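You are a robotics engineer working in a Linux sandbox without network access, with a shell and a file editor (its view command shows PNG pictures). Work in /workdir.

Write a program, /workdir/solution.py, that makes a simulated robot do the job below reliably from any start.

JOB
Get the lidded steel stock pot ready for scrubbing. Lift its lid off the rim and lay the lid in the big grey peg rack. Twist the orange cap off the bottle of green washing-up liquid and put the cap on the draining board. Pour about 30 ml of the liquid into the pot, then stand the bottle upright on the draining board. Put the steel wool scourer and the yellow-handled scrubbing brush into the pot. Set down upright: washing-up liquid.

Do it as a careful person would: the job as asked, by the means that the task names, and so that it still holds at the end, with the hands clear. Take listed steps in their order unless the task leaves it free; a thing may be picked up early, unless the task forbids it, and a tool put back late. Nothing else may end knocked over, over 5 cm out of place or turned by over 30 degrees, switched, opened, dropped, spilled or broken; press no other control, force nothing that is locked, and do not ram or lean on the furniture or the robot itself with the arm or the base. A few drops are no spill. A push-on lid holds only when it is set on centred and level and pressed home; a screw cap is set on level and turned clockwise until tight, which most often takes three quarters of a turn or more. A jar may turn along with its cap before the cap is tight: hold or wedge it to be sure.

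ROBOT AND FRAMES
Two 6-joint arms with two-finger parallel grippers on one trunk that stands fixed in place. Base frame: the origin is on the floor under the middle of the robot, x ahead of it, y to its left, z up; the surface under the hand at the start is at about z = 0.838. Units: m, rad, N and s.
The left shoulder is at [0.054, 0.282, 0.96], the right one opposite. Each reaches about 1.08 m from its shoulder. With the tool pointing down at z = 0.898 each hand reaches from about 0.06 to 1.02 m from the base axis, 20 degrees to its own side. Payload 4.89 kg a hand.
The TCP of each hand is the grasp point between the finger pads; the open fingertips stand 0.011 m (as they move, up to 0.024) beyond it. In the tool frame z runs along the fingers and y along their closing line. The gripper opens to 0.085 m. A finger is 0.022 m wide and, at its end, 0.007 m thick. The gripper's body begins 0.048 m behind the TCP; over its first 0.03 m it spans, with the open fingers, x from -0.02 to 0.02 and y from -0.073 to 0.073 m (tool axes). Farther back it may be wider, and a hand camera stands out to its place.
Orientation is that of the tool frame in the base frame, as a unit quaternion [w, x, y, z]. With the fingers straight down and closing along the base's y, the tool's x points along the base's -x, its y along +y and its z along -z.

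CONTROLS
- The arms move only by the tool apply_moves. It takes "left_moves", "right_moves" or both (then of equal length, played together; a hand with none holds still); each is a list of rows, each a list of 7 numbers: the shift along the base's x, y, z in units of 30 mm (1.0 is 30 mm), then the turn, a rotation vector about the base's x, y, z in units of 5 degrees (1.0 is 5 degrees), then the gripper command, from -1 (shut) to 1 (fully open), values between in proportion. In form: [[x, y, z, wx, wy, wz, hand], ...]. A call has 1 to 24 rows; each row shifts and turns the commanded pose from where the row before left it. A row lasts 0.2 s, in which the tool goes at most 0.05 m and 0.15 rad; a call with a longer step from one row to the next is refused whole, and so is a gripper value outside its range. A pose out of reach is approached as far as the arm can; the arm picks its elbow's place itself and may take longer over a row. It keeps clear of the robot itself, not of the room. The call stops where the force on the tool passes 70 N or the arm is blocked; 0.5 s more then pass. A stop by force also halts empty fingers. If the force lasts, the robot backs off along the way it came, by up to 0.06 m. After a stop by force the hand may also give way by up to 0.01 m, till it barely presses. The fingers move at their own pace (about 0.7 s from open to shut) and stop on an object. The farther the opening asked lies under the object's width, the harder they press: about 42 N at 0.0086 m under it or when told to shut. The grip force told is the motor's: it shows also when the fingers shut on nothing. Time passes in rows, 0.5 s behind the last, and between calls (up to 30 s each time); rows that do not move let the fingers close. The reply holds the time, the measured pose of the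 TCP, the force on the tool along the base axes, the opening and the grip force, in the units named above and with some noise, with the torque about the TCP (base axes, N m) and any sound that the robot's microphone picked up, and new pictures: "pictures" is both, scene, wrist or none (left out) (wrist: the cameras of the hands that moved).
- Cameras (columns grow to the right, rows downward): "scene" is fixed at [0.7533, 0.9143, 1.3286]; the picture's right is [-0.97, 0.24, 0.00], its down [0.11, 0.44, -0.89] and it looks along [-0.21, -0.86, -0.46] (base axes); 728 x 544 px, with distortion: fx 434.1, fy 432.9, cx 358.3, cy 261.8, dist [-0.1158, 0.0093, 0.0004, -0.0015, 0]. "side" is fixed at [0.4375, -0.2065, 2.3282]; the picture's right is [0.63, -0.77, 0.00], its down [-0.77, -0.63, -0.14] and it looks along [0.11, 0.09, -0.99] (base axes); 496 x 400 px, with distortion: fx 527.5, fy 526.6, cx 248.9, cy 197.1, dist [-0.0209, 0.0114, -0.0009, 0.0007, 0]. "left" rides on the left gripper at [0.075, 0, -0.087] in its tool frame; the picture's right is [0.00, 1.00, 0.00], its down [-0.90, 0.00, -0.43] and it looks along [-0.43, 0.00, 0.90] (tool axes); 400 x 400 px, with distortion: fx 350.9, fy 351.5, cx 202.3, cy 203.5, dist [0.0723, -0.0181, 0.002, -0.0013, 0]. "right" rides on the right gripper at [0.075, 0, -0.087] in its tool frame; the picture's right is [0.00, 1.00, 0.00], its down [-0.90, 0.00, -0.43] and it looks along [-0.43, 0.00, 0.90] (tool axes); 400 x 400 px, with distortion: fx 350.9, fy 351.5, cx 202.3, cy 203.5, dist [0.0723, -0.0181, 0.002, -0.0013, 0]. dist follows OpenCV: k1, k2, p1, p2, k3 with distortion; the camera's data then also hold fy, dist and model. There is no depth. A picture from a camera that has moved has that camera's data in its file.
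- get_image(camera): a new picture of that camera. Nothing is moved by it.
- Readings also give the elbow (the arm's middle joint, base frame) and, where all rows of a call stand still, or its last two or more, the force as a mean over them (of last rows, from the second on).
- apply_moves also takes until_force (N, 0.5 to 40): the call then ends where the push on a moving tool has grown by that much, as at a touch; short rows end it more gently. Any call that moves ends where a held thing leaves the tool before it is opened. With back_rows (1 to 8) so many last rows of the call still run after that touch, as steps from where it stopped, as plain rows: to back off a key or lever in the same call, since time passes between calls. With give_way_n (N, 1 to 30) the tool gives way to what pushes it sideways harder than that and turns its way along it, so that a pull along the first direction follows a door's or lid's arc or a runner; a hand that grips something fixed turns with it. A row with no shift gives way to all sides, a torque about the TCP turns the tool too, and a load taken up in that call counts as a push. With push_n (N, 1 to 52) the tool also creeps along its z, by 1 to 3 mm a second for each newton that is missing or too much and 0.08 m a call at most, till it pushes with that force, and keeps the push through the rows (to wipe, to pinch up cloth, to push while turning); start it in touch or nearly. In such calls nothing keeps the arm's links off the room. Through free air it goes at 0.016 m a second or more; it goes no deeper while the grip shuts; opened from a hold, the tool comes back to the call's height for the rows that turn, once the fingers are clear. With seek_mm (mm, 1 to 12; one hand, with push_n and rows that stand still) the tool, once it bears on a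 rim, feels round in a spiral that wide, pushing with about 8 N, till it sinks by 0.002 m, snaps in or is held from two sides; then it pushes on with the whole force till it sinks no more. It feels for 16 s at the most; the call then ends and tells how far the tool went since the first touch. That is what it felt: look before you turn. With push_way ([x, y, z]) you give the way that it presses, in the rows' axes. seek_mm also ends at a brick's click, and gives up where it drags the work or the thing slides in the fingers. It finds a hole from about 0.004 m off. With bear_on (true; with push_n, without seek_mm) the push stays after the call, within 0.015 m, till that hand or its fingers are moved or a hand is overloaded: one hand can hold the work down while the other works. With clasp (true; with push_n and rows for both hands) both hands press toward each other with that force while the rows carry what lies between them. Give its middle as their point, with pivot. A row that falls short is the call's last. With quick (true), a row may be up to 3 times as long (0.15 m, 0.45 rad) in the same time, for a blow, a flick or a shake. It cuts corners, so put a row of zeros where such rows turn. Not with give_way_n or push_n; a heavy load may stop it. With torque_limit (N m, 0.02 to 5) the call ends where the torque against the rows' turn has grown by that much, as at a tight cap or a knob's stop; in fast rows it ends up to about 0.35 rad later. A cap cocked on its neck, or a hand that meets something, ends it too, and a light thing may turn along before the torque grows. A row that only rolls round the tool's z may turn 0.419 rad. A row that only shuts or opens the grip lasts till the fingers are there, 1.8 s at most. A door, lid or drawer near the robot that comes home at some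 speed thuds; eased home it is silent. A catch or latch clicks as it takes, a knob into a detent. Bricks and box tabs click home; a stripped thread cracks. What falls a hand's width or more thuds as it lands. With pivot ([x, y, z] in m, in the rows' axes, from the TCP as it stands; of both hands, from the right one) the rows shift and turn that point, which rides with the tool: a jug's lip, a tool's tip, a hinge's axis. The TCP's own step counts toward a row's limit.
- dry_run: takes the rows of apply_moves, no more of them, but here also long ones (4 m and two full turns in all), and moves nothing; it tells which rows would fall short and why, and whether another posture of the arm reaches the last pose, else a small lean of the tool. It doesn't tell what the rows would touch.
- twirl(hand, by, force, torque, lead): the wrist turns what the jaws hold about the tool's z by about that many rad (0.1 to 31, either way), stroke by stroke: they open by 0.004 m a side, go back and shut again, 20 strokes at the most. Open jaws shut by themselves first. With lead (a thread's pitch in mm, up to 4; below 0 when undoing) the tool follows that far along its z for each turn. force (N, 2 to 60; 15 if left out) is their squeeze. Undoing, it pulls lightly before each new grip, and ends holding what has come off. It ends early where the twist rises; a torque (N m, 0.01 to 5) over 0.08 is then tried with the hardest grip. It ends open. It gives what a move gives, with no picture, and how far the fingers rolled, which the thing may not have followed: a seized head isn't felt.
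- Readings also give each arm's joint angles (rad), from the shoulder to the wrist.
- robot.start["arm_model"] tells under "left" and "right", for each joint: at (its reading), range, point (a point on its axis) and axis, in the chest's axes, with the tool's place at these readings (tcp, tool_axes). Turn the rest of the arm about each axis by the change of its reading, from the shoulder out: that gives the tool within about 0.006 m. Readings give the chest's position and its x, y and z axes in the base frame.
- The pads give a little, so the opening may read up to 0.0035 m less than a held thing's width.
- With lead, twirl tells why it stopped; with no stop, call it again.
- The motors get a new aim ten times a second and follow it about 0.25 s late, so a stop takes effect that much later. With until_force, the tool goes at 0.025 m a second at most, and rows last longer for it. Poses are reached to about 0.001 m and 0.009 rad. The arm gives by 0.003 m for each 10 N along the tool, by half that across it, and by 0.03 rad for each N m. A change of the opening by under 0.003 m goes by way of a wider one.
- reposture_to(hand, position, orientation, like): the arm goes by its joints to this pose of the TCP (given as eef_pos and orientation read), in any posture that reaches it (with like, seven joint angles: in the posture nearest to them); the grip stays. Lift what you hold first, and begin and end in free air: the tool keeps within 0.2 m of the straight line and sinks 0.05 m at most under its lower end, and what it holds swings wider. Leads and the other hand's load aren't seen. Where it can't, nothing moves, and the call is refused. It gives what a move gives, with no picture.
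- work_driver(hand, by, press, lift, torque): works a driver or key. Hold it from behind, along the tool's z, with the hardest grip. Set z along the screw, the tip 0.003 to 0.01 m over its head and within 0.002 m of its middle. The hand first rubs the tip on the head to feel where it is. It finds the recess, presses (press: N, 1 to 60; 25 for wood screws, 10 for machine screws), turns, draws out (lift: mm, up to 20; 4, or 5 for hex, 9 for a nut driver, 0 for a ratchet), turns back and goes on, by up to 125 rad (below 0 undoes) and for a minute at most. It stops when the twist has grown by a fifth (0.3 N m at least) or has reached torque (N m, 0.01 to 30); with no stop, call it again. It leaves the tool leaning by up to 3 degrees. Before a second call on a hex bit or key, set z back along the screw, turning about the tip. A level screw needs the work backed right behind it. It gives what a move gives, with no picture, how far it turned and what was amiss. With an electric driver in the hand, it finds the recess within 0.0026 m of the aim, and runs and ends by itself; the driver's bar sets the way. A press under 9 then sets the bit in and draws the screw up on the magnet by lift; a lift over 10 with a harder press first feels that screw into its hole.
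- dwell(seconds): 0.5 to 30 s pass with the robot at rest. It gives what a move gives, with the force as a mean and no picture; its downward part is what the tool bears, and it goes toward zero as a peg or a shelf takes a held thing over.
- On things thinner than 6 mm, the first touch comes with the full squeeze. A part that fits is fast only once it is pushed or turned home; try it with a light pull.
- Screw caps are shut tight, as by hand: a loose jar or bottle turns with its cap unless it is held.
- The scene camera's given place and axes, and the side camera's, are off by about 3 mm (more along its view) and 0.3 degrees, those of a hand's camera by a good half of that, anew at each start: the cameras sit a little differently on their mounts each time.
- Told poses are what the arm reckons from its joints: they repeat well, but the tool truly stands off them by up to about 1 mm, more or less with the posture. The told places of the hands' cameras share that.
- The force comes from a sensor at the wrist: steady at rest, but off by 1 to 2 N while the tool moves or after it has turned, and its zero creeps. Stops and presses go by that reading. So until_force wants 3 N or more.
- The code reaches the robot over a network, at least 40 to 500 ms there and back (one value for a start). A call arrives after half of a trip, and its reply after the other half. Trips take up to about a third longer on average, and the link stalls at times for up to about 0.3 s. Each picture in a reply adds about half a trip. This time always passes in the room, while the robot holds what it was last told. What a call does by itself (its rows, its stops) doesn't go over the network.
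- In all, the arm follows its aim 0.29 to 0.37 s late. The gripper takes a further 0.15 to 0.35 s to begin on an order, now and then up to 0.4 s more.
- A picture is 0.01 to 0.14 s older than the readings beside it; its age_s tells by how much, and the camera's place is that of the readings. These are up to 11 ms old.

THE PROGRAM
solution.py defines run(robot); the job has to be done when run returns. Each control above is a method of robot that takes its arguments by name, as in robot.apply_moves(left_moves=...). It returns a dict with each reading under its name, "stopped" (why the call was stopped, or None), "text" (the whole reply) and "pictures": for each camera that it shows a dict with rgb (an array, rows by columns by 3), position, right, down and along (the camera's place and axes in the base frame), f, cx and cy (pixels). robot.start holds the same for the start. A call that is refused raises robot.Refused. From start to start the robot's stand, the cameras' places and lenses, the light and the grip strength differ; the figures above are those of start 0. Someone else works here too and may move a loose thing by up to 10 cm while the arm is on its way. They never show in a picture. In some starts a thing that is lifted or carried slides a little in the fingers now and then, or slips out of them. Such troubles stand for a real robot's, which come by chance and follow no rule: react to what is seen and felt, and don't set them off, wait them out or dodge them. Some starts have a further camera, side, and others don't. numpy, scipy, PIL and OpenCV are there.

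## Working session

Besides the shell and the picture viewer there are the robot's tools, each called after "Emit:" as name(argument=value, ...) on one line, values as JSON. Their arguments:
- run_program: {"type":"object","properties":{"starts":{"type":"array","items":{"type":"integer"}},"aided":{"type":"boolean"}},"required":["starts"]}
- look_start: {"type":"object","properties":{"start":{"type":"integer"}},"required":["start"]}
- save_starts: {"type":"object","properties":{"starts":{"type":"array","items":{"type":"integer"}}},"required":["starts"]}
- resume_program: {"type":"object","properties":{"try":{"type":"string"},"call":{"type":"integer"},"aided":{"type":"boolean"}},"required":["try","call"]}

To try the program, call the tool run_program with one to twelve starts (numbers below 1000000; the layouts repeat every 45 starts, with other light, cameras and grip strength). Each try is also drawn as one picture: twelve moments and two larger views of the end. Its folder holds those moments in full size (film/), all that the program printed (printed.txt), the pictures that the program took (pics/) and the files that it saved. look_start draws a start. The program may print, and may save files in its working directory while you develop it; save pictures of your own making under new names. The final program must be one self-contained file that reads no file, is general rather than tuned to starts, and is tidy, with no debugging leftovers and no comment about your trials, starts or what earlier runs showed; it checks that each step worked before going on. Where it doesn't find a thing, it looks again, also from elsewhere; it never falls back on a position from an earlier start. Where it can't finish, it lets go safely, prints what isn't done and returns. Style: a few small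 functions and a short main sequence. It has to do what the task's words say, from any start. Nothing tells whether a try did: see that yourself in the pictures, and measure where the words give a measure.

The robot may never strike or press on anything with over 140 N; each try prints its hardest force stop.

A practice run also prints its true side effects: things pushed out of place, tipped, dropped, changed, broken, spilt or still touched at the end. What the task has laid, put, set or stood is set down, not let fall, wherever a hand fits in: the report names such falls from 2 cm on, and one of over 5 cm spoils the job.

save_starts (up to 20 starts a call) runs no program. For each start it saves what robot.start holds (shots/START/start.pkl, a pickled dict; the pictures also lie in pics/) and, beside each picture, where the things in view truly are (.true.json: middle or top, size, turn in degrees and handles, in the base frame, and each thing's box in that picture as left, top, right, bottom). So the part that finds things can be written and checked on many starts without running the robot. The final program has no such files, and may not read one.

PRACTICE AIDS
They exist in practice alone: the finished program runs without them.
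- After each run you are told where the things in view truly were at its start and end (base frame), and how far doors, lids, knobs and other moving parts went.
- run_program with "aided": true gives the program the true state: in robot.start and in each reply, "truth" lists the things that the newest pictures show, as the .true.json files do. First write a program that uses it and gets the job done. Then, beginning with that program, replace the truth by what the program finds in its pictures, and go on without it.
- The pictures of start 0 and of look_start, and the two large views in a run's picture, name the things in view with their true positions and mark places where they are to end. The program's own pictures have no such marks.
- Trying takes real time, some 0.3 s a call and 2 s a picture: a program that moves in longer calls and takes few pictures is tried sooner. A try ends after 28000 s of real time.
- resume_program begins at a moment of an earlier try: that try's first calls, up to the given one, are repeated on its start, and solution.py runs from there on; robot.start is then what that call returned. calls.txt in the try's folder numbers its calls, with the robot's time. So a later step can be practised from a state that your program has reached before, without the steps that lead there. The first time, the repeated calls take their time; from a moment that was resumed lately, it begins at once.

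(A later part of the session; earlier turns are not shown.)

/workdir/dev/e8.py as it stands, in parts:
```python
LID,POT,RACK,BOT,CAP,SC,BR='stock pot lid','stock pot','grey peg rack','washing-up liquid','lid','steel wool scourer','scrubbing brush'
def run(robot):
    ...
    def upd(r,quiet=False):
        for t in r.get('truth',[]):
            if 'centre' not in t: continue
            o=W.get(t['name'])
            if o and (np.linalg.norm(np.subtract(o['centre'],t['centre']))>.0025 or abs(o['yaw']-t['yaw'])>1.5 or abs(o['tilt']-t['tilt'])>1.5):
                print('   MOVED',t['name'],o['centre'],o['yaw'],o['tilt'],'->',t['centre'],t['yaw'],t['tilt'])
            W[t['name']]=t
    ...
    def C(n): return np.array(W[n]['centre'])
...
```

Emit:
run_program(starts=[1,2,3,4,5,6], aided=true)

```text
start 1: the program crashed; ended at 13 s after 9 calls; force stops 0; side effects: none; picture: runs/009_start1/film.png
truly, at the start (base frame, m): stock pot lid middle [0.596, 0.413, 0.768], turned -90.0 degrees; grey peg rack top [0.634, -0.216, 0.852], turned -90.0 degrees; washing-up liquid middle [0.63, 0.11, 0.96], turned -90.0 degrees; stock pot middle [0.604, 0.417, 0.65], turned 0.0 degrees; draining board top [0.64, -0.15, 0.84], turned -90.0 degrees; steel wool scourer middle [0.8, 0.11, 0.854], turned 0.0 degrees; scrubbing brush middle [0.76, -0.317, 0.967], turned -90.0 degrees; lid middle [0.63, 0.11, 1.071], turned -90.0 degrees; grey peg rack middle [0.634, -0.216, 0.891], turned -90.0 degrees
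truly, at the end (base frame, m): stock pot lid middle [0.596, 0.413, 0.768], turned -90.0 degrees; grey peg rack top [0.634, -0.216, 0.852], turned -90.0 degrees; washing-up liquid middle [0.63, 0.11, 0.96], turned -90.0 degrees; stock pot middle [0.604, 0.417, 0.65], turned 0.0 degrees; draining board top [0.64, -0.15, 0.84], turned -90.0 degrees; steel wool scourer middle [0.8, 0.11, 0.854], turned 0.0 degrees; scrubbing brush middle [0.76, -0.317, 0.967], turned -90.0 degrees; lid middle [0.63, 0.11, 1.071], turned -90.0 degrees; swing spout middle [0.927, 0.508, 1.15], turned to 0.0 degrees (shut 0.0, open 125.0); cold tap lever middle [0.967, 0.617, 0.91], turned to 100.0 degrees (shut 0.0, open 100.0); worn yellow sponge middle [0.982, 0.226, 0.862]; spout tap lever middle [0.978, 0.609, 1.037], turned to 0.0 degrees (shut 0.0, open 100.0)
truly, parts that move: swing spout turns from 0 (shut) to 125 (open) degrees: 0 at the start, 0 to 0 on the way, 0 at the end; soap button slides from 0 (shut) to 12 (open) mm: -0 at the start, -0 to -0 on the way, -0 at the end; spout tap lever turns from 0 (shut) to 100 (open) degrees: 0 at the start, 0 to 0 on the way, 0 at the end; cold tap lever turns from 0 (shut) to 100 (open) degrees: 100 at the start, 100 to 100 on the way, 100 at the end
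1.5  right [0.45, -0.1195, 1.3296] F [-0.3, 0.0, -0.6] M [0.0, -0.02, -0.02] gap 0.0851 0.1  
4.7  right [0.2999, -0.3302, 1.1998] F [0.0, 0.1, 0.2] M [-0.03, 0.01, 0.02] gap 0.0851 0.0  
6.5  left [0.4693, 0.3299, 1.3302] F [0.7, -0.7, -0.2] M [0.11, 0.11, -0.02] gap 0.0851 0.1  
===== lid real 11
9.9  left [0.5793, 0.4121, 1.0014] F [1.1, -1.0, 1.0] M [0.14, 0.11, -0.03] gap 0.0851 0.0  
12.1  left [0.5945, 0.4121, 0.9124] F [0.5, -0.2, 0.9] M [0.04, 0.07, -0.01] gap 0.0851 0.1  
Traceback (most recent call last):
  File "solution.py", line 69, in run
    b.go(L,Hd(LID)+[0,0,.12],rot('y',15)@DOWN);see(L)
                                               ~~~^^^
  File "solution.py", line 55, in see
    def see(c): upd(robot.get_image(camera=c))
                ~~~^^^^^^^^^^^^^^^^^^^^^^^^^^^
  File "solution.py", line 52, in upd
    if o and (np.linalg.norm(np.subtract(o['centre'],t['centre']))>.0025 or abs(o['yaw']-t['yaw'])>1.5 or abs(o['tilt']-t['tilt'])>1.5):
                                                                                ~^^^^^^^
KeyError: 'yaw'

start 2: the program crashed; ended at 0 s after 0 calls; force stops 0; side effects: none; picture: runs/009_start2/film.png
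truly, at the start (base frame, m): stock pot lid middle [0.596, 0.363, 0.768], turned -90.0 degrees; grey peg rack top [0.634, -0.266, 0.852], turned -90.0 degrees; washing-up liquid middle [0.63, 0.06, 0.96], turned -90.0 degrees; stock pot middle [0.604, 0.367, 0.65], turned 0.0 degrees; draining board top [0.64, -0.2, 0.84], turned -90.0 degrees; steel wool scourer middle [0.8, 0.06, 0.854], turned 0.0 degrees; scrubbing brush middle [0.76, -0.367, 0.967], turned -90.0 degrees; lid middle [0.63, 0.06, 1.071], turned -90.0 degrees
truly, at the end (base frame, m): stock pot lid middle [0.596, 0.363, 0.768], turned -90.0 degrees; grey peg rack top [0.634, -0.266, 0.852], turned -90.0 degrees; washing-up liquid middle [0.63, 0.06, 0.96], turned -90.0 degrees; stock pot middle [0.604, 0.367, 0.65], turned 0.0 degrees; draining board top [0.64, -0.2, 0.84], turned -90.0 degrees; steel wool scourer middle [0.8, 0.06, 0.854], turned 0.0 degrees; scrubbing brush middle [0.76, -0.367, 0.967], turned -90.0 degrees; lid middle [0.63, 0.06, 1.071], turned -90.0 degrees
Traceback (most recent call last):
  File "solution.py", line 61, in run
    dy=C(RACK)[1]+.316;D=np.array([0,dy,0])
       ~^^^^^^
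  File "solution.py", line 56, in C
    def C(n): return np.array(W[n]['centre'])
                              ~^^^
KeyError: 'grey peg rack'

start 3: the program crashed; ended at 0 s after 0 calls; force stops 0; side effects: none; picture: runs/009_start3/film.png
truly, at the start (base frame, m): stock pot lid middle [0.596, 0.313, 0.768], turned -90.0 degrees; grey peg rack top [0.634, -0.316, 0.852], turned -90.0 degrees; washing-up liquid middle [0.63, 0.01, 0.96], turned -90.0 degrees; stock pot middle [0.604, 0.317, 0.65], turned 0.0 degrees; draining board top [0.64, -0.25, 0.84], turned -90.0 degrees; steel wool scourer middle [0.8, 0.01, 0.854], turned 0.0 degrees; scrubbing brush middle [0.76, -0.417, 0.967], turned -90.0 degrees; lid middle [0.63, 0.01, 1.071], turned -90.0 degrees
truly, at the end (base frame, m): stock pot lid middle [0.596, 0.313, 0.768], turned -90.0 degrees; grey peg rack top [0.634, -0.316, 0.852], turned -90.0 degrees; washing-up liquid middle [0.63, 0.01, 0.96], turned -90.0 degrees; stock pot middle [0.604, 0.317, 0.65], turned 0.0 degrees; draining board top [0.64, -0.25, 0.84], turned -90.0 degrees; steel wool scourer middle [0.8, 0.01, 0.854], turned 0.0 degrees; scrubbing brush middle [0.76, -0.417, 0.967], turned -90.0 degrees; lid middle [0.63, 0.01, 1.071], turned -90.0 degrees
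Traceback (most recent call last):
  File "solution.py", line 61, in run
    dy=C(RACK)[1]+.316;D=np.array([0,dy,0])
       ~^^^^^^
  File "solution.py", line 56, in C
    def C(n): return np.array(W[n]['centre'])
                              ~^^^
KeyError: 'grey peg rack'

start 4: the program crashed; ended at 0 s after 0 calls; force stops 0; side effects: none; picture: runs/009_start4/film.png
truly, at the start (base frame, m): stock pot lid middle [0.596, 0.413, 0.768], turned -90.0 degrees; grey peg rack top [0.634, -0.216, 0.852], turned -90.0 degrees; washing-up liquid middle [0.63, 0.11, 0.96], turned -90.0 degrees; stock pot middle [0.604, 0.417, 0.65], turned 0.0 degrees; draining board top [0.64, -0.15, 0.84], turned -90.0 degrees; steel wool scourer middle [0.8, 0.11, 0.854], turned 0.0 degrees; scrubbing brush middle [0.76, -0.317, 0.967], turned -90.0 degrees; lid middle [0.63, 0.11, 1.071], turned -90.0 degrees
truly, at the end (base frame, m): stock pot lid middle [0.596, 0.413, 0.768], turned -90.0 degrees; grey peg rack top [0.634, -0.216, 0.852], turned -90.0 degrees; washing-up liquid middle [0.63, 0.11, 0.96], turned -90.0 degrees; stock pot middle [0.604, 0.417, 0.65], turned 0.0 degrees; draining board top [0.64, -0.15, 0.84], turned -90.0 degrees; steel wool scourer middle [0.8, 0.11, 0.854], turned 0.0 degrees; scrubbing brush middle [0.76, -0.317, 0.967], turned -90.0 degrees; lid middle [0.63, 0.11, 1.071], turned -90.0 degrees
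Traceback (most recent call last):
  File "solution.py", line 61, in run
    dy=C(RACK)[1]+.316;D=np.array([0,dy,0])
       ~^^^^^^
  File "solution.py", line 56, in C
    def C(n): return np.array(W[n]['centre'])
                              ~^^^
KeyError: 'grey peg rack'

start 5: the program crashed; ended at 0 s after 0 calls; force stops 0; side effects: none; picture: runs/009_start5/film.png
truly, at the start (base frame, m): stock pot lid middle [0.596, 0.363, 0.768], turned -90.0 degrees; grey peg rack top [0.634, -0.266, 0.852], turned -90.0 degrees; washing-up liquid middle [0.63, 0.06, 0.96], turned -90.0 degrees; stock pot middle [0.604, 0.367, 0.65], turned 0.0 degrees; draining board top [0.64, -0.2, 0.84], turned -90.0 degrees; steel wool scourer middle [0.8, 0.06, 0.854], turned 0.0 degrees; scrubbing brush middle [0.76, -0.367, 0.967], turned -90.0 degrees; lid middle [0.63, 0.06, 1.071], turned -90.0 degrees
truly, at the end (base frame, m): stock pot lid middle [0.596, 0.363, 0.768], turned -90.0 degrees; grey peg rack top [0.634, -0.266, 0.852], turned -90.0 degrees; washing-up liquid middle [0.63, 0.06, 0.96], turned -90.0 degrees; stock pot middle [0.604, 0.367, 0.65], turned 0.0 degrees; draining board top [0.64, -0.2, 0.84], turned -90.0 degrees; steel wool scourer middle [0.8, 0.06, 0.854], turned 0.0 degrees; scrubbing brush middle [0.76, -0.367, 0.967], turned -90.0 degrees; lid middle [0.63, 0.06, 1.071], turned -90.0 degrees
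Traceback (most recent call last):
  File "solution.py", line 61, in run
    dy=C(RACK)[1]+.316;D=np.array([0,dy,0])
       ~^^^^^^
  File "solution.py", line 56, in C
    def C(n): return np.array(W[n]['centre'])
                              ~^^^
KeyError: 'grey peg rack'

start 6: the program crashed; ended at 0 s after 0 calls; force stops 0; side effects: none; picture: runs/009_start6/film.png
truly, at the start (base frame, m): stock pot lid middle [0.596, 0.313, 0.768], turned -90.0 degrees; grey peg rack top [0.634, -0.316, 0.852], turned -90.0 degrees; washing-up liquid middle [0.63, 0.01, 0.96], turned -90.0 degrees; stock pot middle [0.604, 0.317, 0.65], turned 0.0 degrees; draining board top [0.64, -0.25, 0.84], turned -90.0 degrees; steel wool scourer middle [0.8, 0.01, 0.854], turned 0.0 degrees; scrubbing brush middle [0.76, -0.417, 0.967], turned -90.0 degrees; lid middle [0.63, 0.01, 1.071], turned -90.0 degrees
truly, at the end (base frame, m): stock pot lid middle [0.596, 0.313, 0.768], turned -90.0 degrees; grey peg rack top [0.634, -0.316, 0.852], turned -90.0 degrees; washing-up liquid middle [0.63, 0.01, 0.96], turned -90.0 degrees; stock pot middle [0.604, 0.317, 0.65], turned 0.0 degrees; draining board top [0.64, -0.25, 0.84], turned -90.0 degrees; steel wool scourer middle [0.8, 0.01, 0.854], turned 0.0 degrees; scrubbing brush middle [0.76, -0.417, 0.967], turned -90.0 degrees; lid middle [0.63, 0.01, 1.071], turned -90.0 degrees
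Traceback (most recent call last):
  File "solution.py", line 61, in run
    dy=C(RACK)[1]+.316;D=np.array([0,dy,0])
       ~^^^^^^
  File "solution.py", line 56, in C
    def C(n): return np.array(W[n]['centre'])
                              ~^^^
KeyError: 'grey peg rack'
```

```bash
cd /workdir/dev; python3 - <<'EOF'
s=open('e8.py').read()
s=s.replace("if 'centre' not in t: continue","if 'centre' not in t or 'yaw' not in t or 'tilt' not in t: continue")
s=s.replace("dy=C(RACK)[1]+.316","dy=C(LID)[1]-.313")
open('e8.py','w').write(s)
EOF
cat lib0.py e8.py > ../solution.py; cat ../runs/009_start1/printed.txt | head; ls ../runs/009_start1/pics
```

```text
1.5  right [0.45, -0.1195, 1.3296] F [-0.3, 0.0, -0.6] M [0.0, -0.02, -0.02] gap 0.0851 0.1  
4.7  right [0.2999, -0.3302, 1.1998] F [0.0, 0.1, 0.2] M [-0.03, 0.01, 0.02] gap 0.0851 0.0  
6.5  left [0.4693, 0.3299, 1.3302] F [0.7, -0.7, -0.2] M [0.11, 0.11, -0.02] gap 0.0851 0.1  
===== lid real 11
9.9  left [0.5793, 0.4121, 1.0014] F [1.1, -1.0, 1.0] M [0.14, 0.11, -0.03] gap 0.0851 0.0  
12.1  left [0.5945, 0.4121, 0.9124] F [0.5, -0.2, 0.9] M [0.04, 0.07, -0.01] gap 0.0851 0.1  
Traceback (most recent call last):
000_left.json
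000_left.png
000_right.json
000_right.png
000_scene.json
000_scene.png
000_side.json
000_side.png
002_right.json
002_right.png
006_left.json
006_left.png
008_left.json
008_left.png
011_left.json
011_left.png
```

Emit:
run_program(starts=[1,2,3,4,5,6], aided=true)

```text
start 1: the program ran to its end; ended at 281 s after 156 calls; force stops 0; side effects: none; picture: runs/010_start1/film.png
truly, at the start (base frame, m): stock pot lid middle [0.596, 0.413, 0.768], turned -90.0 degrees; grey peg rack top [0.634, -0.216, 0.852], turned -90.0 degrees; washing-up liquid middle [0.63, 0.11, 0.96], turned -90.0 degrees; stock pot middle [0.604, 0.417, 0.65], turned 0.0 degrees; draining board top [0.64, -0.15, 0.84], turned -90.0 degrees; steel wool scourer middle [0.8, 0.11, 0.854], turned 0.0 degrees; scrubbing brush middle [0.76, -0.317, 0.967], turned -90.0 degrees; lid middle [0.63, 0.11, 1.071], turned -90.0 degrees; grey peg rack middle [0.634, -0.216, 0.891], turned -90.0 degrees
truly, at the end (base frame, m): stock pot lid middle [0.541, -0.119, 0.955], turned -90.0 degrees; grey peg rack top [0.634, -0.216, 0.852], turned -90.0 degrees; washing-up liquid middle [0.63, 0.112, 0.96], turned -91.0 degrees; stock pot middle [0.604, 0.417, 0.65], turned 0.0 degrees; draining board top [0.64, -0.15, 0.84], turned -90.0 degrees; steel wool scourer middle [0.618, 0.369, 0.573], turned -1.0 degrees; stock pot top [0.609, 0.419, 0.559], turned 0.0 degrees; scrubbing brush middle [0.623, 0.45, 0.603], turned 0.0 degrees; lid middle [0.446, 0.12, 0.853], turned 89.0 degrees; swing spout middle [0.927, 0.508, 1.15], turned to 0.0 degrees (shut 0.0, open 125.0); grey peg rack middle [0.634, -0.216, 0.891], turned -90.0 degrees; cold tap lever middle [0.967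, 0.617, 0.91], turned to 100.0 degrees (shut 0.0, open 100.0); spout tap lever middle [0.978, 0.609, 1.037], turned to 0.0 degrees (shut 0.0, open 100.0); soap button middle [0.966, 0.506, 1.203], slid to -0.0 (shut 0.0, open 0.012)
truly, parts that move: swing spout turns from 0 (shut) to 125 (open) degrees: 0 at the start, 0 to 0 on the way, 0 at the end; soap button slides from 0 (shut) to 12 (open) mm: -0 at the start, -0 to -0 on the way, -0 at the end; spout tap lever turns from 0 (shut) to 100 (open) degrees: 0 at the start, 0 to 0 on the way, 0 at the end; cold tap lever turns from 0 (shut) to 100 (open) degrees: 100 at the start, 100 to 100 on the way, 100 at the end; sink lamp switch turns from -5 (shut) to 5 (open) degrees: 5 at the start, 5 to 5 on the way, 5 at the end
716, 0.5854] F [0.5, 0.3, 1.0] M [-0.02, 0.06, 0.0] gap 0.0764 0.0  
235.8  left [0.62, 0.3816, 0.6357] F [0.5, 1.0, 0.3] M [-0.15, 0.06, -0.01] gap 0.0764 0.1  
237.8  left [0.6197, 0.4002, 0.8005] F [0.6, 0.2, 1.3] M [-0.07, 0.08, -0.01] gap 0.0764 0.0  
239.8  left [0.5894, 0.4177, 0.9796] F [0.5, 0.8, 0.3] M [-0.14, 0.1, 0.03] gap 0.0764 0.1  
   MOVED steel wool scourer [0.619, 0.369, 0.599] 0.0 4 -> [0.618, 0.369, 0.573] -1.0 3
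===== brush2 real 439
242.2 grip left [0.5895, 0.4175, 0.9796] F [0.4, 0.8, 0.6] M [-0.14, 0.07, 0.04] gap 0.0605 0.1  
247.6  left [0.534, 0.1429, 1.0498] F [0.3, -1.4, -0.5] M [0.12, 0.04, -0.07] gap 0.0605 0.0  
249.9  left [0.5336, 0.1449, 0.9559] F [0.1, -1.1, -0.6] M [0.11, -0.04, -0.06] gap 0.0605 0.1  
253.2  left [0.5344, 0.1441, 0.9128] F [0.6, -0.2, 0.1] M [0.04, 0.1, 0.0] gap 0.0605 0.1  
255.4 grip left [0.5343, 0.1441, 0.913] F [0.9, 0.1, 0.4] M [0.01, 0.16, 0.02] gap 0.0255 40.6  
256.8  left [0.5348, 0.1445, 0.963] F [0.4, -0.3, -2.4] M [0.05, 0.07, 0.01] gap 0.0255 41.0  
   MOVED scrubbing brush [0.531, 0.135, 0.882] -111.0 0 -> [0.531, 0.135, 0.932] -111.0 0
259.6  left [0.5297, 0.3195, 1.0004] F [0.8, -0.8, -1.2] M [0.11, 0.12, -0.01] gap 0.0255 40.9  
   MOVED scrubbing brush [0.531, 0.135, 0.932] -111.0 0 -> [0.526, 0.311, 0.969] -110.0 1
264.7  left [0.6042, 0.4398, 0.9693] F [0.7, 1.9, 0.3] M [-0.25, 0.14, 0.07] gap 0.0255 41.1  
   MOVED scrubbing brush [0.526, 0.311, 0.969] -110.0 1 -> [0.614, 0.44, 0.938] 0.0 1
267.1  left [0.6155, 0.4397, 0.8605] F [0.5, 1.4, -0.6] M [-0.19, 0.11, 0.07] gap 0.0255 41.0  
   MOVED scrubbing brush [0.614, 0.44, 0.938] 0.0 1 -> [0.624, 0.441, 0.828] 1.0 4
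270.1  left [0.6184, 0.4469, 0.6699] F [0.7, 1.5, 0.1] M [-0.21, 0.15, 0.09] gap 0.0255 40.8  
   MOVED scrubbing brush [0.624, 0.441, 0.828] 1.0 4 -> [0.626, 0.448, 0.638] 1.0 4
273.2  left [0.6179, 0.4474, 0.6415] F [-0.5, 0.3, -0.8] M [-0.01, -0.11, 0.0] gap 0.0255 40.9 stopped in row 2 (left hand): the force on the tool changed by as much as was asked; the commanded pose now lies on the row's line, as far along as the tool got 
275.2 grip left [0.6177, 0.4474, 0.6417] F [-0.1, 0.3, -0.2] M [-0.03, -0.02, 0.02] gap 0.0504 0.0  
277.2  left [0.6182, 0.4469, 0.8017] F [0.3, -0.2, -0.5] M [0.06, 0.03, 0.01] gap 0.0504 0.0  
279.5  left [0.5888, 0.4167, 0.9811] F [0.5, 0.5, -0.2] M [-0.06, 0.08, 0.01] gap 0.0504 0.1  
   MOVED scrubbing brush [0.626, 0.448, 0.638] 1.0 4 -> [0.623, 0.45, 0.603] 0.0 3
===== end real 507

start 2: the program ran to its end; ended at 209 s after 135 calls; force stops 1, the hardest at 70 N; side effects: scrub brush was dropped, not set down; scrubbing brush was let fall 34 cm into its place; picture: runs/010_start2/film.png
truly, at the start (base frame, m): stock pot lid middle [0.596, 0.363, 0.768], turned -90.0 degrees; grey peg rack top [0.634, -0.266, 0.852], turned -90.0 degrees; washing-up liquid middle [0.63, 0.06, 0.96], turned -90.0 degrees; stock pot middle [0.604, 0.367, 0.65], turned 0.0 degrees; draining board top [0.64, -0.2, 0.84], turned -90.0 degrees; steel wool scourer middle [0.8, 0.06, 0.854], turned 0.0 degrees; scrubbing brush middle [0.76, -0.367, 0.967], turned -90.0 degrees; lid middle [0.63, 0.06, 1.071], turned -90.0 degrees
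truly, at the end (base frame, m): stock pot lid middle [0.541, -0.168, 0.955], turned -89.0 degrees; grey peg rack top [0.634, -0.266, 0.852], turned -90.0 degrees; washing-up liquid middle [0.631, 0.06, 0.96], turned -90.0 degrees; stock pot middle [0.604, 0.367, 0.65], turned 0.0 degrees; draining board top [0.64, -0.2, 0.84], turned -90.0 degrees; steel wool scourer middle [0.658, 0.309, 0.617], turned 9.0 degrees; stock pot top [0.609, 0.369, 0.559], turned 0.0 degrees; scrubbing brush middle [0.639, 0.328, 0.585], turned -123.0 degrees; lid middle [0.416, 0.083, 0.853], turned 93.0 degrees; swing spout middle [0.927, 0.458, 1.15], turned to 0.0 degrees (shut 0.0, open 125.0); grey peg rack middle [0.634, -0.266, 0.891], turned -90.0 degrees; cold tap lever middle [0.967, 0.567, 0.91], turned to 100.0 degrees (shut 0.0, open 100.0); spout tap lever middle [0.978, 0.559, 1.037], turned to 0.0 degrees (shut 0.0, open 100.0); soap button middle [0.966, 0.456, 1.203], slid to -0.0 (shut 0.0, open 0.012)
truly, parts that move: swing spout turns from 0 (shut) to 125 (open) degrees: 0 at the start, 0 to 0 on the way, 0 at the end; soap button slides from 0 (shut) to 12 (open) mm: -0 at the start, -0 to -0 on the way, -0 at the end; spout tap lever turns from 0 (shut) to 100 (open) degrees: 0 at the start, 0 to 0 on the way, 0 at the end; cold tap lever turns from 0 (shut) to 100 (open) degrees: 100 at the start, 100 to 100 on the way, 100 at the end; sink lamp switch turns from -5 (shut) to 5 (open) degrees: 5 at the start, 5 to 5 on the way, 5 at the end
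2, -0.7] M [-0.05, -0.02, 0.01] gap 0.0637 49.8  
   MOVED steel wool scourer [0.8, 0.06, 0.854] 0.0 0 -> [0.8, 0.073, 0.953] 0.0 1
190.6  left [0.7801, 0.2501, 0.9702] F [-0.3, -0.6, -0.6] M [0.08, -0.04, 0.01] gap 0.0637 49.8  
   MOVED steel wool scourer [0.8, 0.073, 0.953] 0.0 1 -> [0.78, 0.249, 0.957] 0.0 9
193.0  left [0.6198, 0.3501, 0.9197] F [-0.2, -0.2, -0.4] M [0.02, -0.02, 0.01] gap 0.0637 49.9  
   MOVED steel wool scourer [0.78, 0.249, 0.957] 0.0 9 -> [0.62, 0.349, 0.907] 0.0 9
194.9  left [0.6201, 0.3507, 0.8] F [-0.4, 0.3, -0.4] M [-0.05, -0.06, 0.02] gap 0.0637 50.0  
   MOVED steel wool scourer [0.62, 0.349, 0.907] 0.0 9 -> [0.62, 0.35, 0.787] 0.0 9
197.0  left [0.6196, 0.337, 0.6798] F [0.1, 0.0, 0.3] M [0.01, 0.0, 0.01] gap 0.0627 44.8  
   MOVED steel wool scourer [0.62, 0.35, 0.787] 0.0 9 -> [0.619, 0.333, 0.666] -1.0 3
198.8  left [0.6267, 0.3255, 0.6423] F [-2.0, 0.9, 4.9] M [0.15, 0.01, 0.04] gap 0.0627 45.3 stopped in row 3 (left hand): the force on the tool passed its limit at 70 N (the readings are from after the stop); the commanded pose is now the measured one stops so far: 1, the hardest at 70 N
   MOVED steel wool scourer [0.619, 0.333, 0.666] -1.0 3 -> [0.627, 0.323, 0.632] -3.0 16
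   MOVED scrubbing brush [0.639, 0.328, 0.585] -123.0 104 -> [0.638, 0.328, 0.585] -123.0 102
200.1  left [0.627, 0.3254, 0.6424] F [1.0, 0.4, 1.5] M [0.03, 0.06, -0.02] gap 0.0627 44.4 stopped in row 1 (left hand): the force on the tool changed by as much as was asked; the commanded pose now lies on the row's line, as far along as the tool got stops so far: 1, the hardest at 70 N
201.8 grip left [0.6268, 0.3254, 0.6422] F [0.6, -0.2, 0.0] M [0.03, 0.08, -0.02] gap 0.076 0.0  stops so far: 1, the hardest at 70 N
203.0  left [0.6265, 0.3355, 0.6919] F [0.2, -0.1, -0.6] M [0.0, 0.04, -0.03] gap 0.076 0.1  stops so far: 1, the hardest at 70 N
204.5  left [0.6218, 0.3477, 0.8001] F [0.2, -0.4, -0.4] M [0.05, 0.05, 0.02] gap 0.076 0.1  stops so far: 1, the hardest at 70 N
206.5  left [0.5897, 0.3659, 0.9804] F [0.1, 0.2, -0.9] M [-0.03, 0.05, 0.03] gap 0.076 0.1  stops so far: 1, the hardest at 70 N
   MOVED steel wool scourer [0.627, 0.323, 0.632] -3.0 16 -> [0.658, 0.309, 0.617] 9.0 36
   MOVED scrubbing brush [0.638, 0.328, 0.585] -123.0 102 -> [0.639, 0.328, 0.585] -123.0 104
===== brush2 real 410
208.5 grip left [0.5896, 0.3659, 0.9803] F [0.2, 0.3, -0.8] M [-0.04, 0.08, 0.04] gap 0.06 0.0  stops so far: 1, the hardest at 70 N
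===== end real 414

start 3: the program ran to its end; ended at 297 s after 156 calls; force stops 0; side effects: none; picture: runs/010_start3/film.png
truly, at the start (base frame, m): stock pot lid middle [0.596, 0.313, 0.768], turned -90.0 degrees; grey peg rack top [0.634, -0.316, 0.852], turned -90.0 degrees; washing-up liquid middle [0.63, 0.01, 0.96], turned -90.0 degrees; stock pot middle [0.604, 0.317, 0.65], turned 0.0 degrees; draining board top [0.64, -0.25, 0.84], turned -90.0 degrees; steel wool scourer middle [0.8, 0.01, 0.854], turned 0.0 degrees; scrubbing brush middle [0.76, -0.417, 0.967], turned -90.0 degrees; lid middle [0.63, 0.01, 1.071], turned -90.0 degrees
truly, at the end (base frame, m): stock pot lid middle [0.542, -0.22, 0.955], turned -90.0 degrees; washing-up liquid middle [0.63, 0.009, 0.96], turned -90.0 degrees; stock pot middle [0.604, 0.317, 0.65], turned 0.0 degrees; draining board top [0.64, -0.25, 0.84], turned -90.0 degrees; steel wool scourer middle [0.617, 0.268, 0.573], turned -2.0 degrees; stock pot top [0.609, 0.32, 0.559], turned 0.0 degrees; scrubbing brush middle [0.627, 0.35, 0.603], turned 0.0 degrees; lid middle [0.444, 0.02, 0.853], turned 90.0 degrees; swing spout middle [0.927, 0.408, 1.15], turned to 0.0 degrees (shut 0.0, open 125.0); grey peg rack middle [0.635, -0.317, 0.891], turned -90.0 degrees; cold tap lever middle [0.967, 0.517, 0.91], turned to 100.0 degrees (shut 0.0, open 100.0); spout tap lever middle [0.978, 0.509, 1.037], turned to 0.0 degrees (shut 0.0, open 100.0); soap button middle [0.966, 0.406, 1.203], slid to -0.0 (shut 0.0, open 0.012)
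truly, parts that move: dishwasher drain key slides from 0 (shut) to 2 (open) mm: -0 at the start, -0 to -0 on the way, -0 at the end; dishwasher cycle key slides from 0 (shut) to 2 (open) mm: -0 at the start, -0 to -0 on the way, -0 at the end; swing spout turns from 0 (shut) to 125 (open) degrees: 0 at the start, 0 to 0 on the way, 0 at the end; soap button slides from 0 (shut) to 12 (open) mm: -0 at the start, -0 to -0 on the way, -0 at the end; spout tap lever turns from 0 (shut) to 100 (open) degrees: 0 at the start, 0 to 0 on the way, 0 at the end; cold tap lever turns from 0 (shut) to 100 (open) degrees: 100 at the start, 100 to 100 on the way, 100 at the end; dishwasher power key slides from 0 (shut) to 2 (open) mm: -0 at the start, -0 to -0 on the way, -0 at the end; sink lamp switch turns from -5 (shut) to 5 (open) degrees: 5 at the start, 5 to 5 on the way, 5 at the end
stops so far: 1
267.9  left [0.5333, 0.0474, 0.9138] F [0.1, 0.3, 0.2] M [-0.05, 0.01, 0.0] gap 0.0601 0.1  hardest press of base, trunk or arm so far: 78 N | stops so far: 1
270.0 grip left [0.5334, 0.0474, 0.9138] F [0.7, 0.0, 0.9] M [-0.01, 0.1, 0.0] gap 0.0256 55.4  hardest press of base, trunk or arm so far: 78 N | stops so far: 1
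271.6  left [0.5332, 0.0479, 0.963] F [-0.2, 0.7, -1.6] M [-0.1, -0.04, -0.04] gap 0.0256 55.7  hardest press of base, trunk or arm so far: 78 N | stops so far: 1
   MOVED scrubbing brush [0.53, 0.039, 0.882] -110.0 0 -> [0.53, 0.039, 0.931] -110.0 0
274.6  left [0.5305, 0.22, 1.0004] F [0.4, 0.5, -1.6] M [-0.06, 0.03, -0.01] gap 0.0256 56.0  hardest press of base, trunk or arm so far: 78 N | stops so far: 1
   MOVED scrubbing brush [0.53, 0.039, 0.931] -110.0 0 -> [0.528, 0.211, 0.969] -110.0 0
279.9  left [0.6039, 0.3406, 0.9694] F [1.1, -2.0, -4.5] M [0.26, 0.22, -0.03] gap 0.0256 55.6  hardest press of base, trunk or arm so far: 78 N | stops so far: 1
   MOVED scrubbing brush [0.528, 0.211, 0.969] -110.0 0 -> [0.614, 0.341, 0.938] 0.0 0
282.5  left [0.6148, 0.3407, 0.8603] F [1.5, -1.7, -4.0] M [0.26, 0.31, -0.03] gap 0.0256 56.0  hardest press of base, trunk or arm so far: 78 N | stops so far: 1
   MOVED scrubbing brush [0.614, 0.341, 0.938] 0.0 0 -> [0.623, 0.343, 0.828] 0.0 4
285.9  left [0.6183, 0.3464, 0.6697] F [1.0, -1.6, -4.8] M [0.22, 0.26, -0.03] gap 0.0256 55.9  hardest press of base, trunk or arm so far: 78 N | stops so far: 1
   MOVED scrubbing brush [0.623, 0.343, 0.828] 0.0 4 -> [0.627, 0.349, 0.638] 0.0 4
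289.3  left [0.6189, 0.3466, 0.6415] F [-1.0, -0.3, -1.2] M [0.04, -0.13, -0.02] gap 0.0256 55.7 stopped in row 2 (left hand): the force on the tool changed by as much as was asked; the commanded pose now lies on the row's line, as far along as the tool got hardest press of base, trunk or arm so far: 78 N | stops so far: 1
291.5 grip left [0.6189, 0.3467, 0.6418] F [-0.5, 0.1, 0.0] M [-0.02, -0.1, 0.0] gap 0.0504 0.1  hardest press of base, trunk or arm so far: 78 N | stops so far: 1
293.7  left [0.618, 0.3468, 0.8014] F [-0.1, -0.1, -0.2] M [0.02, -0.03, -0.01] gap 0.0504 0.0  hardest press of base, trunk or arm so far: 78 N | stops so far: 1
295.8  left [0.5887, 0.3171, 0.9797] F [-0.1, 0.2, 0.6] M [-0.02, -0.05, -0.03] gap 0.0504 0.1  hardest press of base, trunk or arm so far: 78 N | stops so far: 1
   MOVED scrubbing brush [0.627, 0.349, 0.638] 0.0 4 -> [0.627, 0.35, 0.603] 0.0 3
===== end real 534

start 4: the program ran to its end; ended at 228 s after 156 calls; force stops 0; side effects: none; picture: runs/010_start4/film.png
truly, at the start (base frame, m): stock pot lid middle [0.596, 0.413, 0.768], turned -90.0 degrees; grey peg rack top [0.634, -0.216, 0.852], turned -90.0 degrees; washing-up liquid middle [0.63, 0.11, 0.96], turned -90.0 degrees; stock pot middle [0.604, 0.417, 0.65], turned 0.0 degrees; draining board top [0.64, -0.15, 0.84], turned -90.0 degrees; steel wool scourer middle [0.8, 0.11, 0.854], turned 0.0 degrees; scrubbing brush middle [0.76, -0.317, 0.967], turned -90.0 degrees; lid middle [0.63, 0.11, 1.071], turned -90.0 degrees
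truly, at the end (base frame, m): stock pot lid middle [0.542, -0.12, 0.955], turned -90.0 degrees; grey peg rack top [0.634, -0.216, 0.852], turned -90.0 degrees; washing-up liquid middle [0.63, 0.11, 0.96], turned -90.0 degrees; stock pot middle [0.604, 0.417, 0.65], turned 0.0 degrees; draining board top [0.64, -0.15, 0.84], turned -90.0 degrees; steel wool scourer middle [0.618, 0.37, 0.573], turned 0.0 degrees; stock pot top [0.609, 0.419, 0.559], turned 0.0 degrees; scrubbing brush middle [0.625, 0.449, 0.603], turned -1.0 degrees; lid middle [0.45, 0.12, 0.853], turned 91.0 degrees; swing spout middle [0.927, 0.508, 1.15], turned to 0.0 degrees (shut 0.0, open 125.0); grey peg rack middle [0.634, -0.216, 0.891], turned -90.0 degrees; cold tap lever middle [0.967, 0.617, 0.91], turned to 100.0 degrees (shut 0.0, open 100.0); spout tap lever middle [0.978, 0.609, 1.037], turned to 0.0 degrees (shut 0.0, open 100.0); soap button middle [0.966, 0.506, 1.203], slid to -0.0 (shut 0.0, open 0.012)
truly, parts that move: swing spout turns from 0 (shut) to 125 (open) degrees: 0 at the start, 0 to 0 on the way, 0 at the end; soap button slides from 0 (shut) to 12 (open) mm: -0 at the start, -0 to -0 on the way, -0 at the end; spout tap lever turns from 0 (shut) to 100 (open) degrees: 0 at the start, 0 to 0 on the way, 0 at the end; cold tap lever turns from 0 (shut) to 100 (open) degrees: 100 at the start, 100 to 100 on the way, 100 at the end; sink lamp switch turns from -5 (shut) to 5 (open) degrees: 5 at the start, 5 to 5 on the way, 5 at the end
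F [0.7, 0.2, -0.4] M [-0.04, 0.1, -0.02] gap 0.0768 0.1  
192.2  left [0.6201, 0.382, 0.6347] F [0.4, -0.4, -0.9] M [0.02, 0.08, -0.01] gap 0.0768 0.1  
194.0  left [0.6196, 0.4, 0.8008] F [0.4, 0.4, -1.6] M [-0.06, 0.06, 0.0] gap 0.0768 0.1  
195.7  left [0.5895, 0.4176, 0.9797] F [-0.8, 0.1, -1.6] M [-0.04, -0.04, 0.02] gap 0.0768 0.0  
   MOVED steel wool scourer [0.619, 0.37, 0.599] 0.0 4 -> [0.618, 0.37, 0.573] 0.0 3
===== brush2 real 399
197.8 grip left [0.5897, 0.4177, 0.9798] F [-0.6, -0.7, -2.1] M [0.07, -0.02, -0.01] gap 0.0595 0.1  
202.9  left [0.5334, 0.1414, 1.0501] F [-3.0, 1.6, -2.6] M [-0.3, -0.22, -0.14] gap 0.0595 0.0  
204.4  left [0.535, 0.1422, 0.9548] F [-3.7, 1.4, -1.5] M [-0.3, -0.34, -0.13] gap 0.0595 0.1  
207.0  left [0.5336, 0.1427, 0.9137] F [0.5, -0.1, -0.2] M [0.01, 0.05, 0.0] gap 0.0595 0.0  
208.7 grip left [0.5335, 0.1427, 0.9137] F [0.0, -0.1, -0.2] M [0.03, -0.02, 0.0] gap 0.0256 43.7  
209.9  left [0.5332, 0.1425, 0.9634] F [0.6, -0.7, -1.7] M [0.08, 0.08, -0.02] gap 0.0256 43.1  
   MOVED scrubbing brush [0.53, 0.134, 0.882] -110.0 0 -> [0.53, 0.134, 0.932] -110.0 0
212.1  left [0.5299, 0.3199, 0.9994] F [0.2, -0.1, -1.5] M [0.02, 0.02, -0.02] gap 0.0256 43.8  
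   MOVED scrubbing brush [0.53, 0.134, 0.932] -110.0 0 -> [0.526, 0.311, 0.968] -110.0 1
216.2  left [0.6041, 0.4399, 0.971] F [2.8, -0.6, -0.4] M [0.15, 0.22, 0.14] gap 0.0256 43.6  
   MOVED scrubbing brush [0.526, 0.311, 0.968] -110.0 1 -> [0.614, 0.44, 0.939] 0.0 0
217.9  left [0.6145, 0.44, 0.8602] F [3.1, -0.8, -0.1] M [0.16, 0.26, 0.19] gap 0.0256 43.5  
   MOVED scrubbing brush [0.614, 0.44, 0.939] 0.0 0 -> [0.623, 0.442, 0.828] 0.0 3
220.2  left [0.6177, 0.4471, 0.6698] F [3.5, -0.7, -0.7] M [0.14, 0.32, 0.19] gap 0.0256 43.8  
   MOVED scrubbing brush [0.623, 0.442, 0.828] 0.0 3 -> [0.626, 0.449, 0.638] 0.0 3
222.5  left [0.618, 0.447, 0.6411] F [0.1, -0.8, -2.9] M [0.12, 0.05, -0.01] gap 0.0256 43.6 stopped in row 2 (left hand): the force on the tool changed by as much as was asked; the commanded pose now lies on the row's line, as far along as the tool got 
224.3 grip left [0.6185, 0.4473, 0.6414] F [-0.3, -0.6, -0.8] M [0.09, -0.05, -0.01] gap 0.0504 0.1  
226.0  left [0.6178, 0.4469, 0.8017] F [0.0, -0.8, -1.0] M [0.13, 0.0, -0.02] gap 0.0504 0.1  
227.8  left [0.5892, 0.4173, 0.9792] F [-0.2, -0.6, -0.6] M [0.07, -0.01, -0.05] gap 0.0504 0.0  
   MOVED scrubbing brush [0.626, 0.449, 0.638] 0.0 3 -> [0.625, 0.449, 0.603] -1.0 3
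===== end real 464

start 5: the program ran to its end; ended at 271 s after 156 calls; force stops 0; side effects: none; picture: runs/010_start5/film.png
truly, at the start (base frame, m): stock pot lid middle [0.596, 0.363, 0.768], turned -90.0 degrees; grey peg rack top [0.634, -0.266, 0.852], turned -90.0 degrees; washing-up liquid middle [0.63, 0.06, 0.96], turned -90.0 degrees; stock pot middle [0.604, 0.367, 0.65], turned 0.0 degrees; draining board top [0.64, -0.2, 0.84], turned -90.0 degrees; steel wool scourer middle [0.8, 0.06, 0.854], turned 0.0 degrees; scrubbing brush middle [0.76, -0.367, 0.967], turned -90.0 degrees; lid middle [0.63, 0.06, 1.071], turned -90.0 degrees
truly, at the end (base frame, m): stock pot lid middle [0.541, -0.17, 0.955], turned -90.0 degrees; grey peg rack top [0.634, -0.266, 0.852], turned -90.0 degrees; washing-up liquid middle [0.629, 0.06, 0.96], turned -90.0 degrees; stock pot middle [0.604, 0.367, 0.65], turned 0.0 degrees; draining board top [0.64, -0.2, 0.84], turned -90.0 degrees; steel wool scourer middle [0.619, 0.319, 0.573], turned -1.0 degrees; stock pot top [0.609, 0.369, 0.559], turned 0.0 degrees; scrubbing brush middle [0.624, 0.399, 0.603], turned 0.0 degrees; lid middle [0.446, 0.073, 0.853], turned 84.0 degrees; swing spout middle [0.927, 0.458, 1.15], turned to 0.0 degrees (shut 0.0, open 125.0); grey peg rack middle [0.634, -0.266, 0.891], turned -90.0 degrees; cold tap lever middle [0.967, 0.567, 0.91], turned to 100.0 degrees (shut 0.0, open 100.0); spout tap lever middle [0.978, 0.559, 1.037], turned to 0.0 degrees (shut 0.0, open 100.0); soap button middle [0.966, 0.456, 1.203], slid to -0.0 (shut 0.0, open 0.012)
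truly, parts that move: swing spout turns from 0 (shut) to 125 (open) degrees: 0 at the start, 0 to 0 on the way, 0 at the end; soap button slides from 0 (shut) to 12 (open) mm: -0 at the start, -0 to -0 on the way, -0 at the end; spout tap lever turns from 0 (shut) to 100 (open) degrees: 0 at the start, 0 to 0 on the way, 0 at the end; cold tap lever turns from 0 (shut) to 100 (open) degrees: 100 at the start, 100 to 100 on the way, 100 at the end; sink lamp switch turns from -5 (shut) to 5 (open) degrees: 5 at the start, 5 to 5 on the way, 5 at the end
 [-0.31, -0.14, 0.1] gap 0.0604 0.1  hardest press of base, trunk or arm so far: 43 N
241.5  left [0.536, 0.0934, 0.9556] F [-0.8, 1.9, 0.1] M [-0.29, -0.13, 0.1] gap 0.0604 0.1  hardest press of base, trunk or arm so far: 43 N
244.7  left [0.5345, 0.093, 0.9134] F [-0.2, 0.6, 0.5] M [-0.08, -0.02, 0.03] gap 0.0604 0.2  hardest press of base, trunk or arm so far: 43 N
246.9 grip left [0.5346, 0.093, 0.9135] F [0.4, 1.0, 2.6] M [-0.1, 0.02, 0.01] gap 0.0257 52.1  hardest press of base, trunk or arm so far: 43 N
248.3  left [0.5342, 0.0931, 0.9626] F [0.4, 0.4, -1.8] M [-0.03, 0.06, 0.0] gap 0.0257 51.5  hardest press of base, trunk or arm so far: 43 N
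   MOVED scrubbing brush [0.531, 0.084, 0.882] -110.0 0 -> [0.531, 0.085, 0.931] -110.0 0
251.2  left [0.53, 0.2705, 1.001] F [-0.5, 0.4, -1.4] M [-0.06, -0.09, 0.01] gap 0.0257 51.9  hardest press of base, trunk or arm so far: 43 N
   MOVED scrubbing brush [0.531, 0.085, 0.931] -110.0 0 -> [0.527, 0.262, 0.969] -110.0 0
256.1  left [0.6049, 0.3892, 0.9697] F [1.0, -1.8, -1.2] M [0.26, 0.19, -0.07] gap 0.0257 51.7  hardest press of base, trunk or arm so far: 43 N
   MOVED scrubbing brush [0.527, 0.262, 0.969] -110.0 0 -> [0.614, 0.39, 0.938] 0.0 0
258.3  left [0.6149, 0.3898, 0.86] F [1.7, -0.9, -1.0] M [0.12, 0.28, -0.04] gap 0.0257 51.9  hardest press of base, trunk or arm so far: 43 N
   MOVED scrubbing brush [0.614, 0.39, 0.938] 0.0 0 -> [0.623, 0.392, 0.828] 0.0 4
261.2  left [0.618, 0.397, 0.6704] F [1.1, -1.3, -1.4] M [0.19, 0.2, -0.05] gap 0.0257 51.8  hardest press of base, trunk or arm so far: 43 N
   MOVED scrubbing brush [0.623, 0.392, 0.828] 0.0 4 -> [0.626, 0.399, 0.638] 0.0 4
264.0  left [0.6176, 0.3968, 0.6415] F [0.2, 0.7, -0.9] M [-0.1, 0.04, 0.01] gap 0.0257 51.1 stopped in row 2 (left hand): the force on the tool changed by as much as was asked; the commanded pose now lies on the row's line, as far along as the tool got hardest press of base, trunk or arm so far: 43 N
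266.0 grip left [0.6177, 0.3968, 0.6416] F [0.0, 0.5, 0.0] M [-0.08, 0.0, 0.0] gap 0.0503 0.0  hardest press of base, trunk or arm so far: 43 N
268.0  left [0.6175, 0.3968, 0.802] F [-0.3, 0.6, -0.8] M [-0.08, -0.04, -0.01] gap 0.0503 0.0  hardest press of base, trunk or arm so far: 43 N
269.9  left [0.5894, 0.367, 0.9802] F [1.0, 0.0, 0.5] M [0.0, 0.11, -0.01] gap 0.0503 0.2  hardest press of base, trunk or arm so far: 43 N
   MOVED scrubbing brush [0.626, 0.399, 0.638] 0.0 4 -> [0.624, 0.399, 0.603] 0.0 3
===== end real 489

start 6: the program ran to its end; ended at 227 s after 156 calls; force stops 0; side effects: none; picture: runs/010_start6/film.png
truly, at the start (base frame, m): stock pot lid middle [0.596, 0.313, 0.768], turned -90.0 degrees; grey peg rack top [0.634, -0.316, 0.852], turned -90.0 degrees; washing-up liquid middle [0.63, 0.01, 0.96], turned -90.0 degrees; stock pot middle [0.604, 0.317, 0.65], turned 0.0 degrees; draining board top [0.64, -0.25, 0.84], turned -90.0 degrees; steel wool scourer middle [0.8, 0.01, 0.854], turned 0.0 degrees; scrubbing brush middle [0.76, -0.417, 0.967], turned -90.0 degrees; lid middle [0.63, 0.01, 1.071], turned -90.0 degrees
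truly, at the end (base frame, m): stock pot lid middle [0.54, -0.222, 0.955], turned -90.0 degrees; washing-up liquid middle [0.63, 0.01, 0.96], turned -90.0 degrees; stock pot middle [0.604, 0.317, 0.65], turned 0.0 degrees; draining board top [0.64, -0.25, 0.84], turned -90.0 degrees; steel wool scourer middle [0.618, 0.269, 0.573], turned -1.0 degrees; stock pot top [0.609, 0.319, 0.559], turned 0.0 degrees; scrubbing brush middle [0.624, 0.349, 0.603], turned 0.0 degrees; lid middle [0.446, 0.018, 0.853], turned 90.0 degrees; swing spout middle [0.927, 0.408, 1.15], turned to 0.0 degrees (shut 0.0, open 125.0); grey peg rack middle [0.635, -0.317, 0.891], turned -90.0 degrees; cold tap lever middle [0.967, 0.517, 0.91], turned to 100.0 degrees (shut 0.0, open 100.0); spout tap lever middle [0.978, 0.509, 1.037], turned to 0.0 degrees (shut 0.0, open 100.0); soap button middle [0.966, 0.406, 1.203], slid to -0.0 (shut 0.0, open 0.012)
truly, parts that move: swing spout turns from 0 (shut) to 125 (open) degrees: 0 at the start, 0 to 0 on the way, 0 at the end; soap button slides from 0 (shut) to 12 (open) mm: -0 at the start, -0 to -0 on the way, -0 at the end; spout tap lever turns from 0 (shut) to 100 (open) degrees: 0 at the start, 0 to 0 on the way, 0 at the end; cold tap lever turns from 0 (shut) to 100 (open) degrees: 100 at the start, 100 to 100 on the way, 100 at the end; sink lamp switch turns from -5 (shut) to 5 (open) degrees: 5 at the start, 5 to 5 on the way, 5 at the end
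 N | stops so far: 1
206.1  left [0.5324, 0.0496, 0.9134] F [0.1, 0.0, 0.2] M [0.01, -0.01, 0.01] gap 0.0605 0.1  hardest press of base, trunk or arm so far: 78 N | stops so far: 1
207.8 grip left [0.5322, 0.0495, 0.9134] F [-0.2, 0.0, 0.4] M [0.03, -0.01, 0.02] gap 0.0255 38.5  hardest press of base, trunk or arm so far: 78 N | stops so far: 1
209.0  left [0.5317, 0.0496, 0.9637] F [0.1, -0.1, -1.9] M [0.04, 0.0, -0.01] gap 0.0255 38.4  hardest press of base, trunk or arm so far: 78 N | stops so far: 1
   MOVED scrubbing brush [0.529, 0.04, 0.882] -109.0 0 -> [0.529, 0.04, 0.932] -109.0 0
211.0  left [0.5306, 0.22, 0.9999] F [0.2, -0.3, -1.3] M [0.08, 0.01, 0.0] gap 0.0255 38.8  hardest press of base, trunk or arm so far: 78 N | stops so far: 1
   MOVED scrubbing brush [0.529, 0.04, 0.932] -109.0 0 -> [0.528, 0.211, 0.968] -109.0 0
215.1  left [0.6041, 0.3398, 0.9685] F [-1.8, 2.4, -3.0] M [-0.33, -0.31, -0.1] gap 0.0255 38.7  hardest press of base, trunk or arm so far: 78 N | stops so far: 1
   MOVED scrubbing brush [0.528, 0.211, 0.968] -109.0 0 -> [0.613, 0.339, 0.937] 0.0 0
216.8  left [0.6152, 0.34, 0.861] F [-2.0, 2.6, -2.8] M [-0.34, -0.32, -0.11] gap 0.0255 39.0  hardest press of base, trunk or arm so far: 78 N | stops so far: 1
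   MOVED scrubbing brush [0.613, 0.339, 0.937] 0.0 0 -> [0.624, 0.341, 0.829] 0.0 3
219.1  left [0.6178, 0.3468, 0.6694] F [-1.8, 2.7, -2.8] M [-0.35, -0.31, -0.08] gap 0.0255 38.5  hardest press of base, trunk or arm so far: 78 N | stops so far: 1
   MOVED scrubbing brush [0.624, 0.341, 0.829] 0.0 3 -> [0.626, 0.348, 0.638] 0.0 3
221.4  left [0.6178, 0.3469, 0.6408] F [0.0, 0.0, -0.5] M [0.0, -0.06, -0.03] gap 0.0255 39.0 stopped in row 2 (left hand): the force on the tool changed by as much as was asked; the commanded pose now lies on the row's line, as far along as the tool got hardest press of base, trunk or arm so far: 78 N | stops so far: 1
223.1 grip left [0.6178, 0.3468, 0.641] F [0.1, -0.1, -0.3] M [0.01, 0.0, -0.01] gap 0.0504 0.0  hardest press of base, trunk or arm so far: 78 N | stops so far: 1
224.9  left [0.6175, 0.3468, 0.8019] F [0.0, -0.1, -0.1] M [0.0, 0.01, -0.02] gap 0.0504 0.0  hardest press of base, trunk or arm so far: 78 N | stops so far: 1
226.6  left [0.5891, 0.317, 0.9791] F [0.1, 0.5, -0.3] M [-0.07, 0.03, 0.0] gap 0.0504 0.1  hardest press of base, trunk or arm so far: 78 N | stops so far: 1
   MOVED scrubbing brush [0.626, 0.348, 0.638] 0.0 3 -> [0.624, 0.349, 0.603] 0.0 3
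===== end real 457
```

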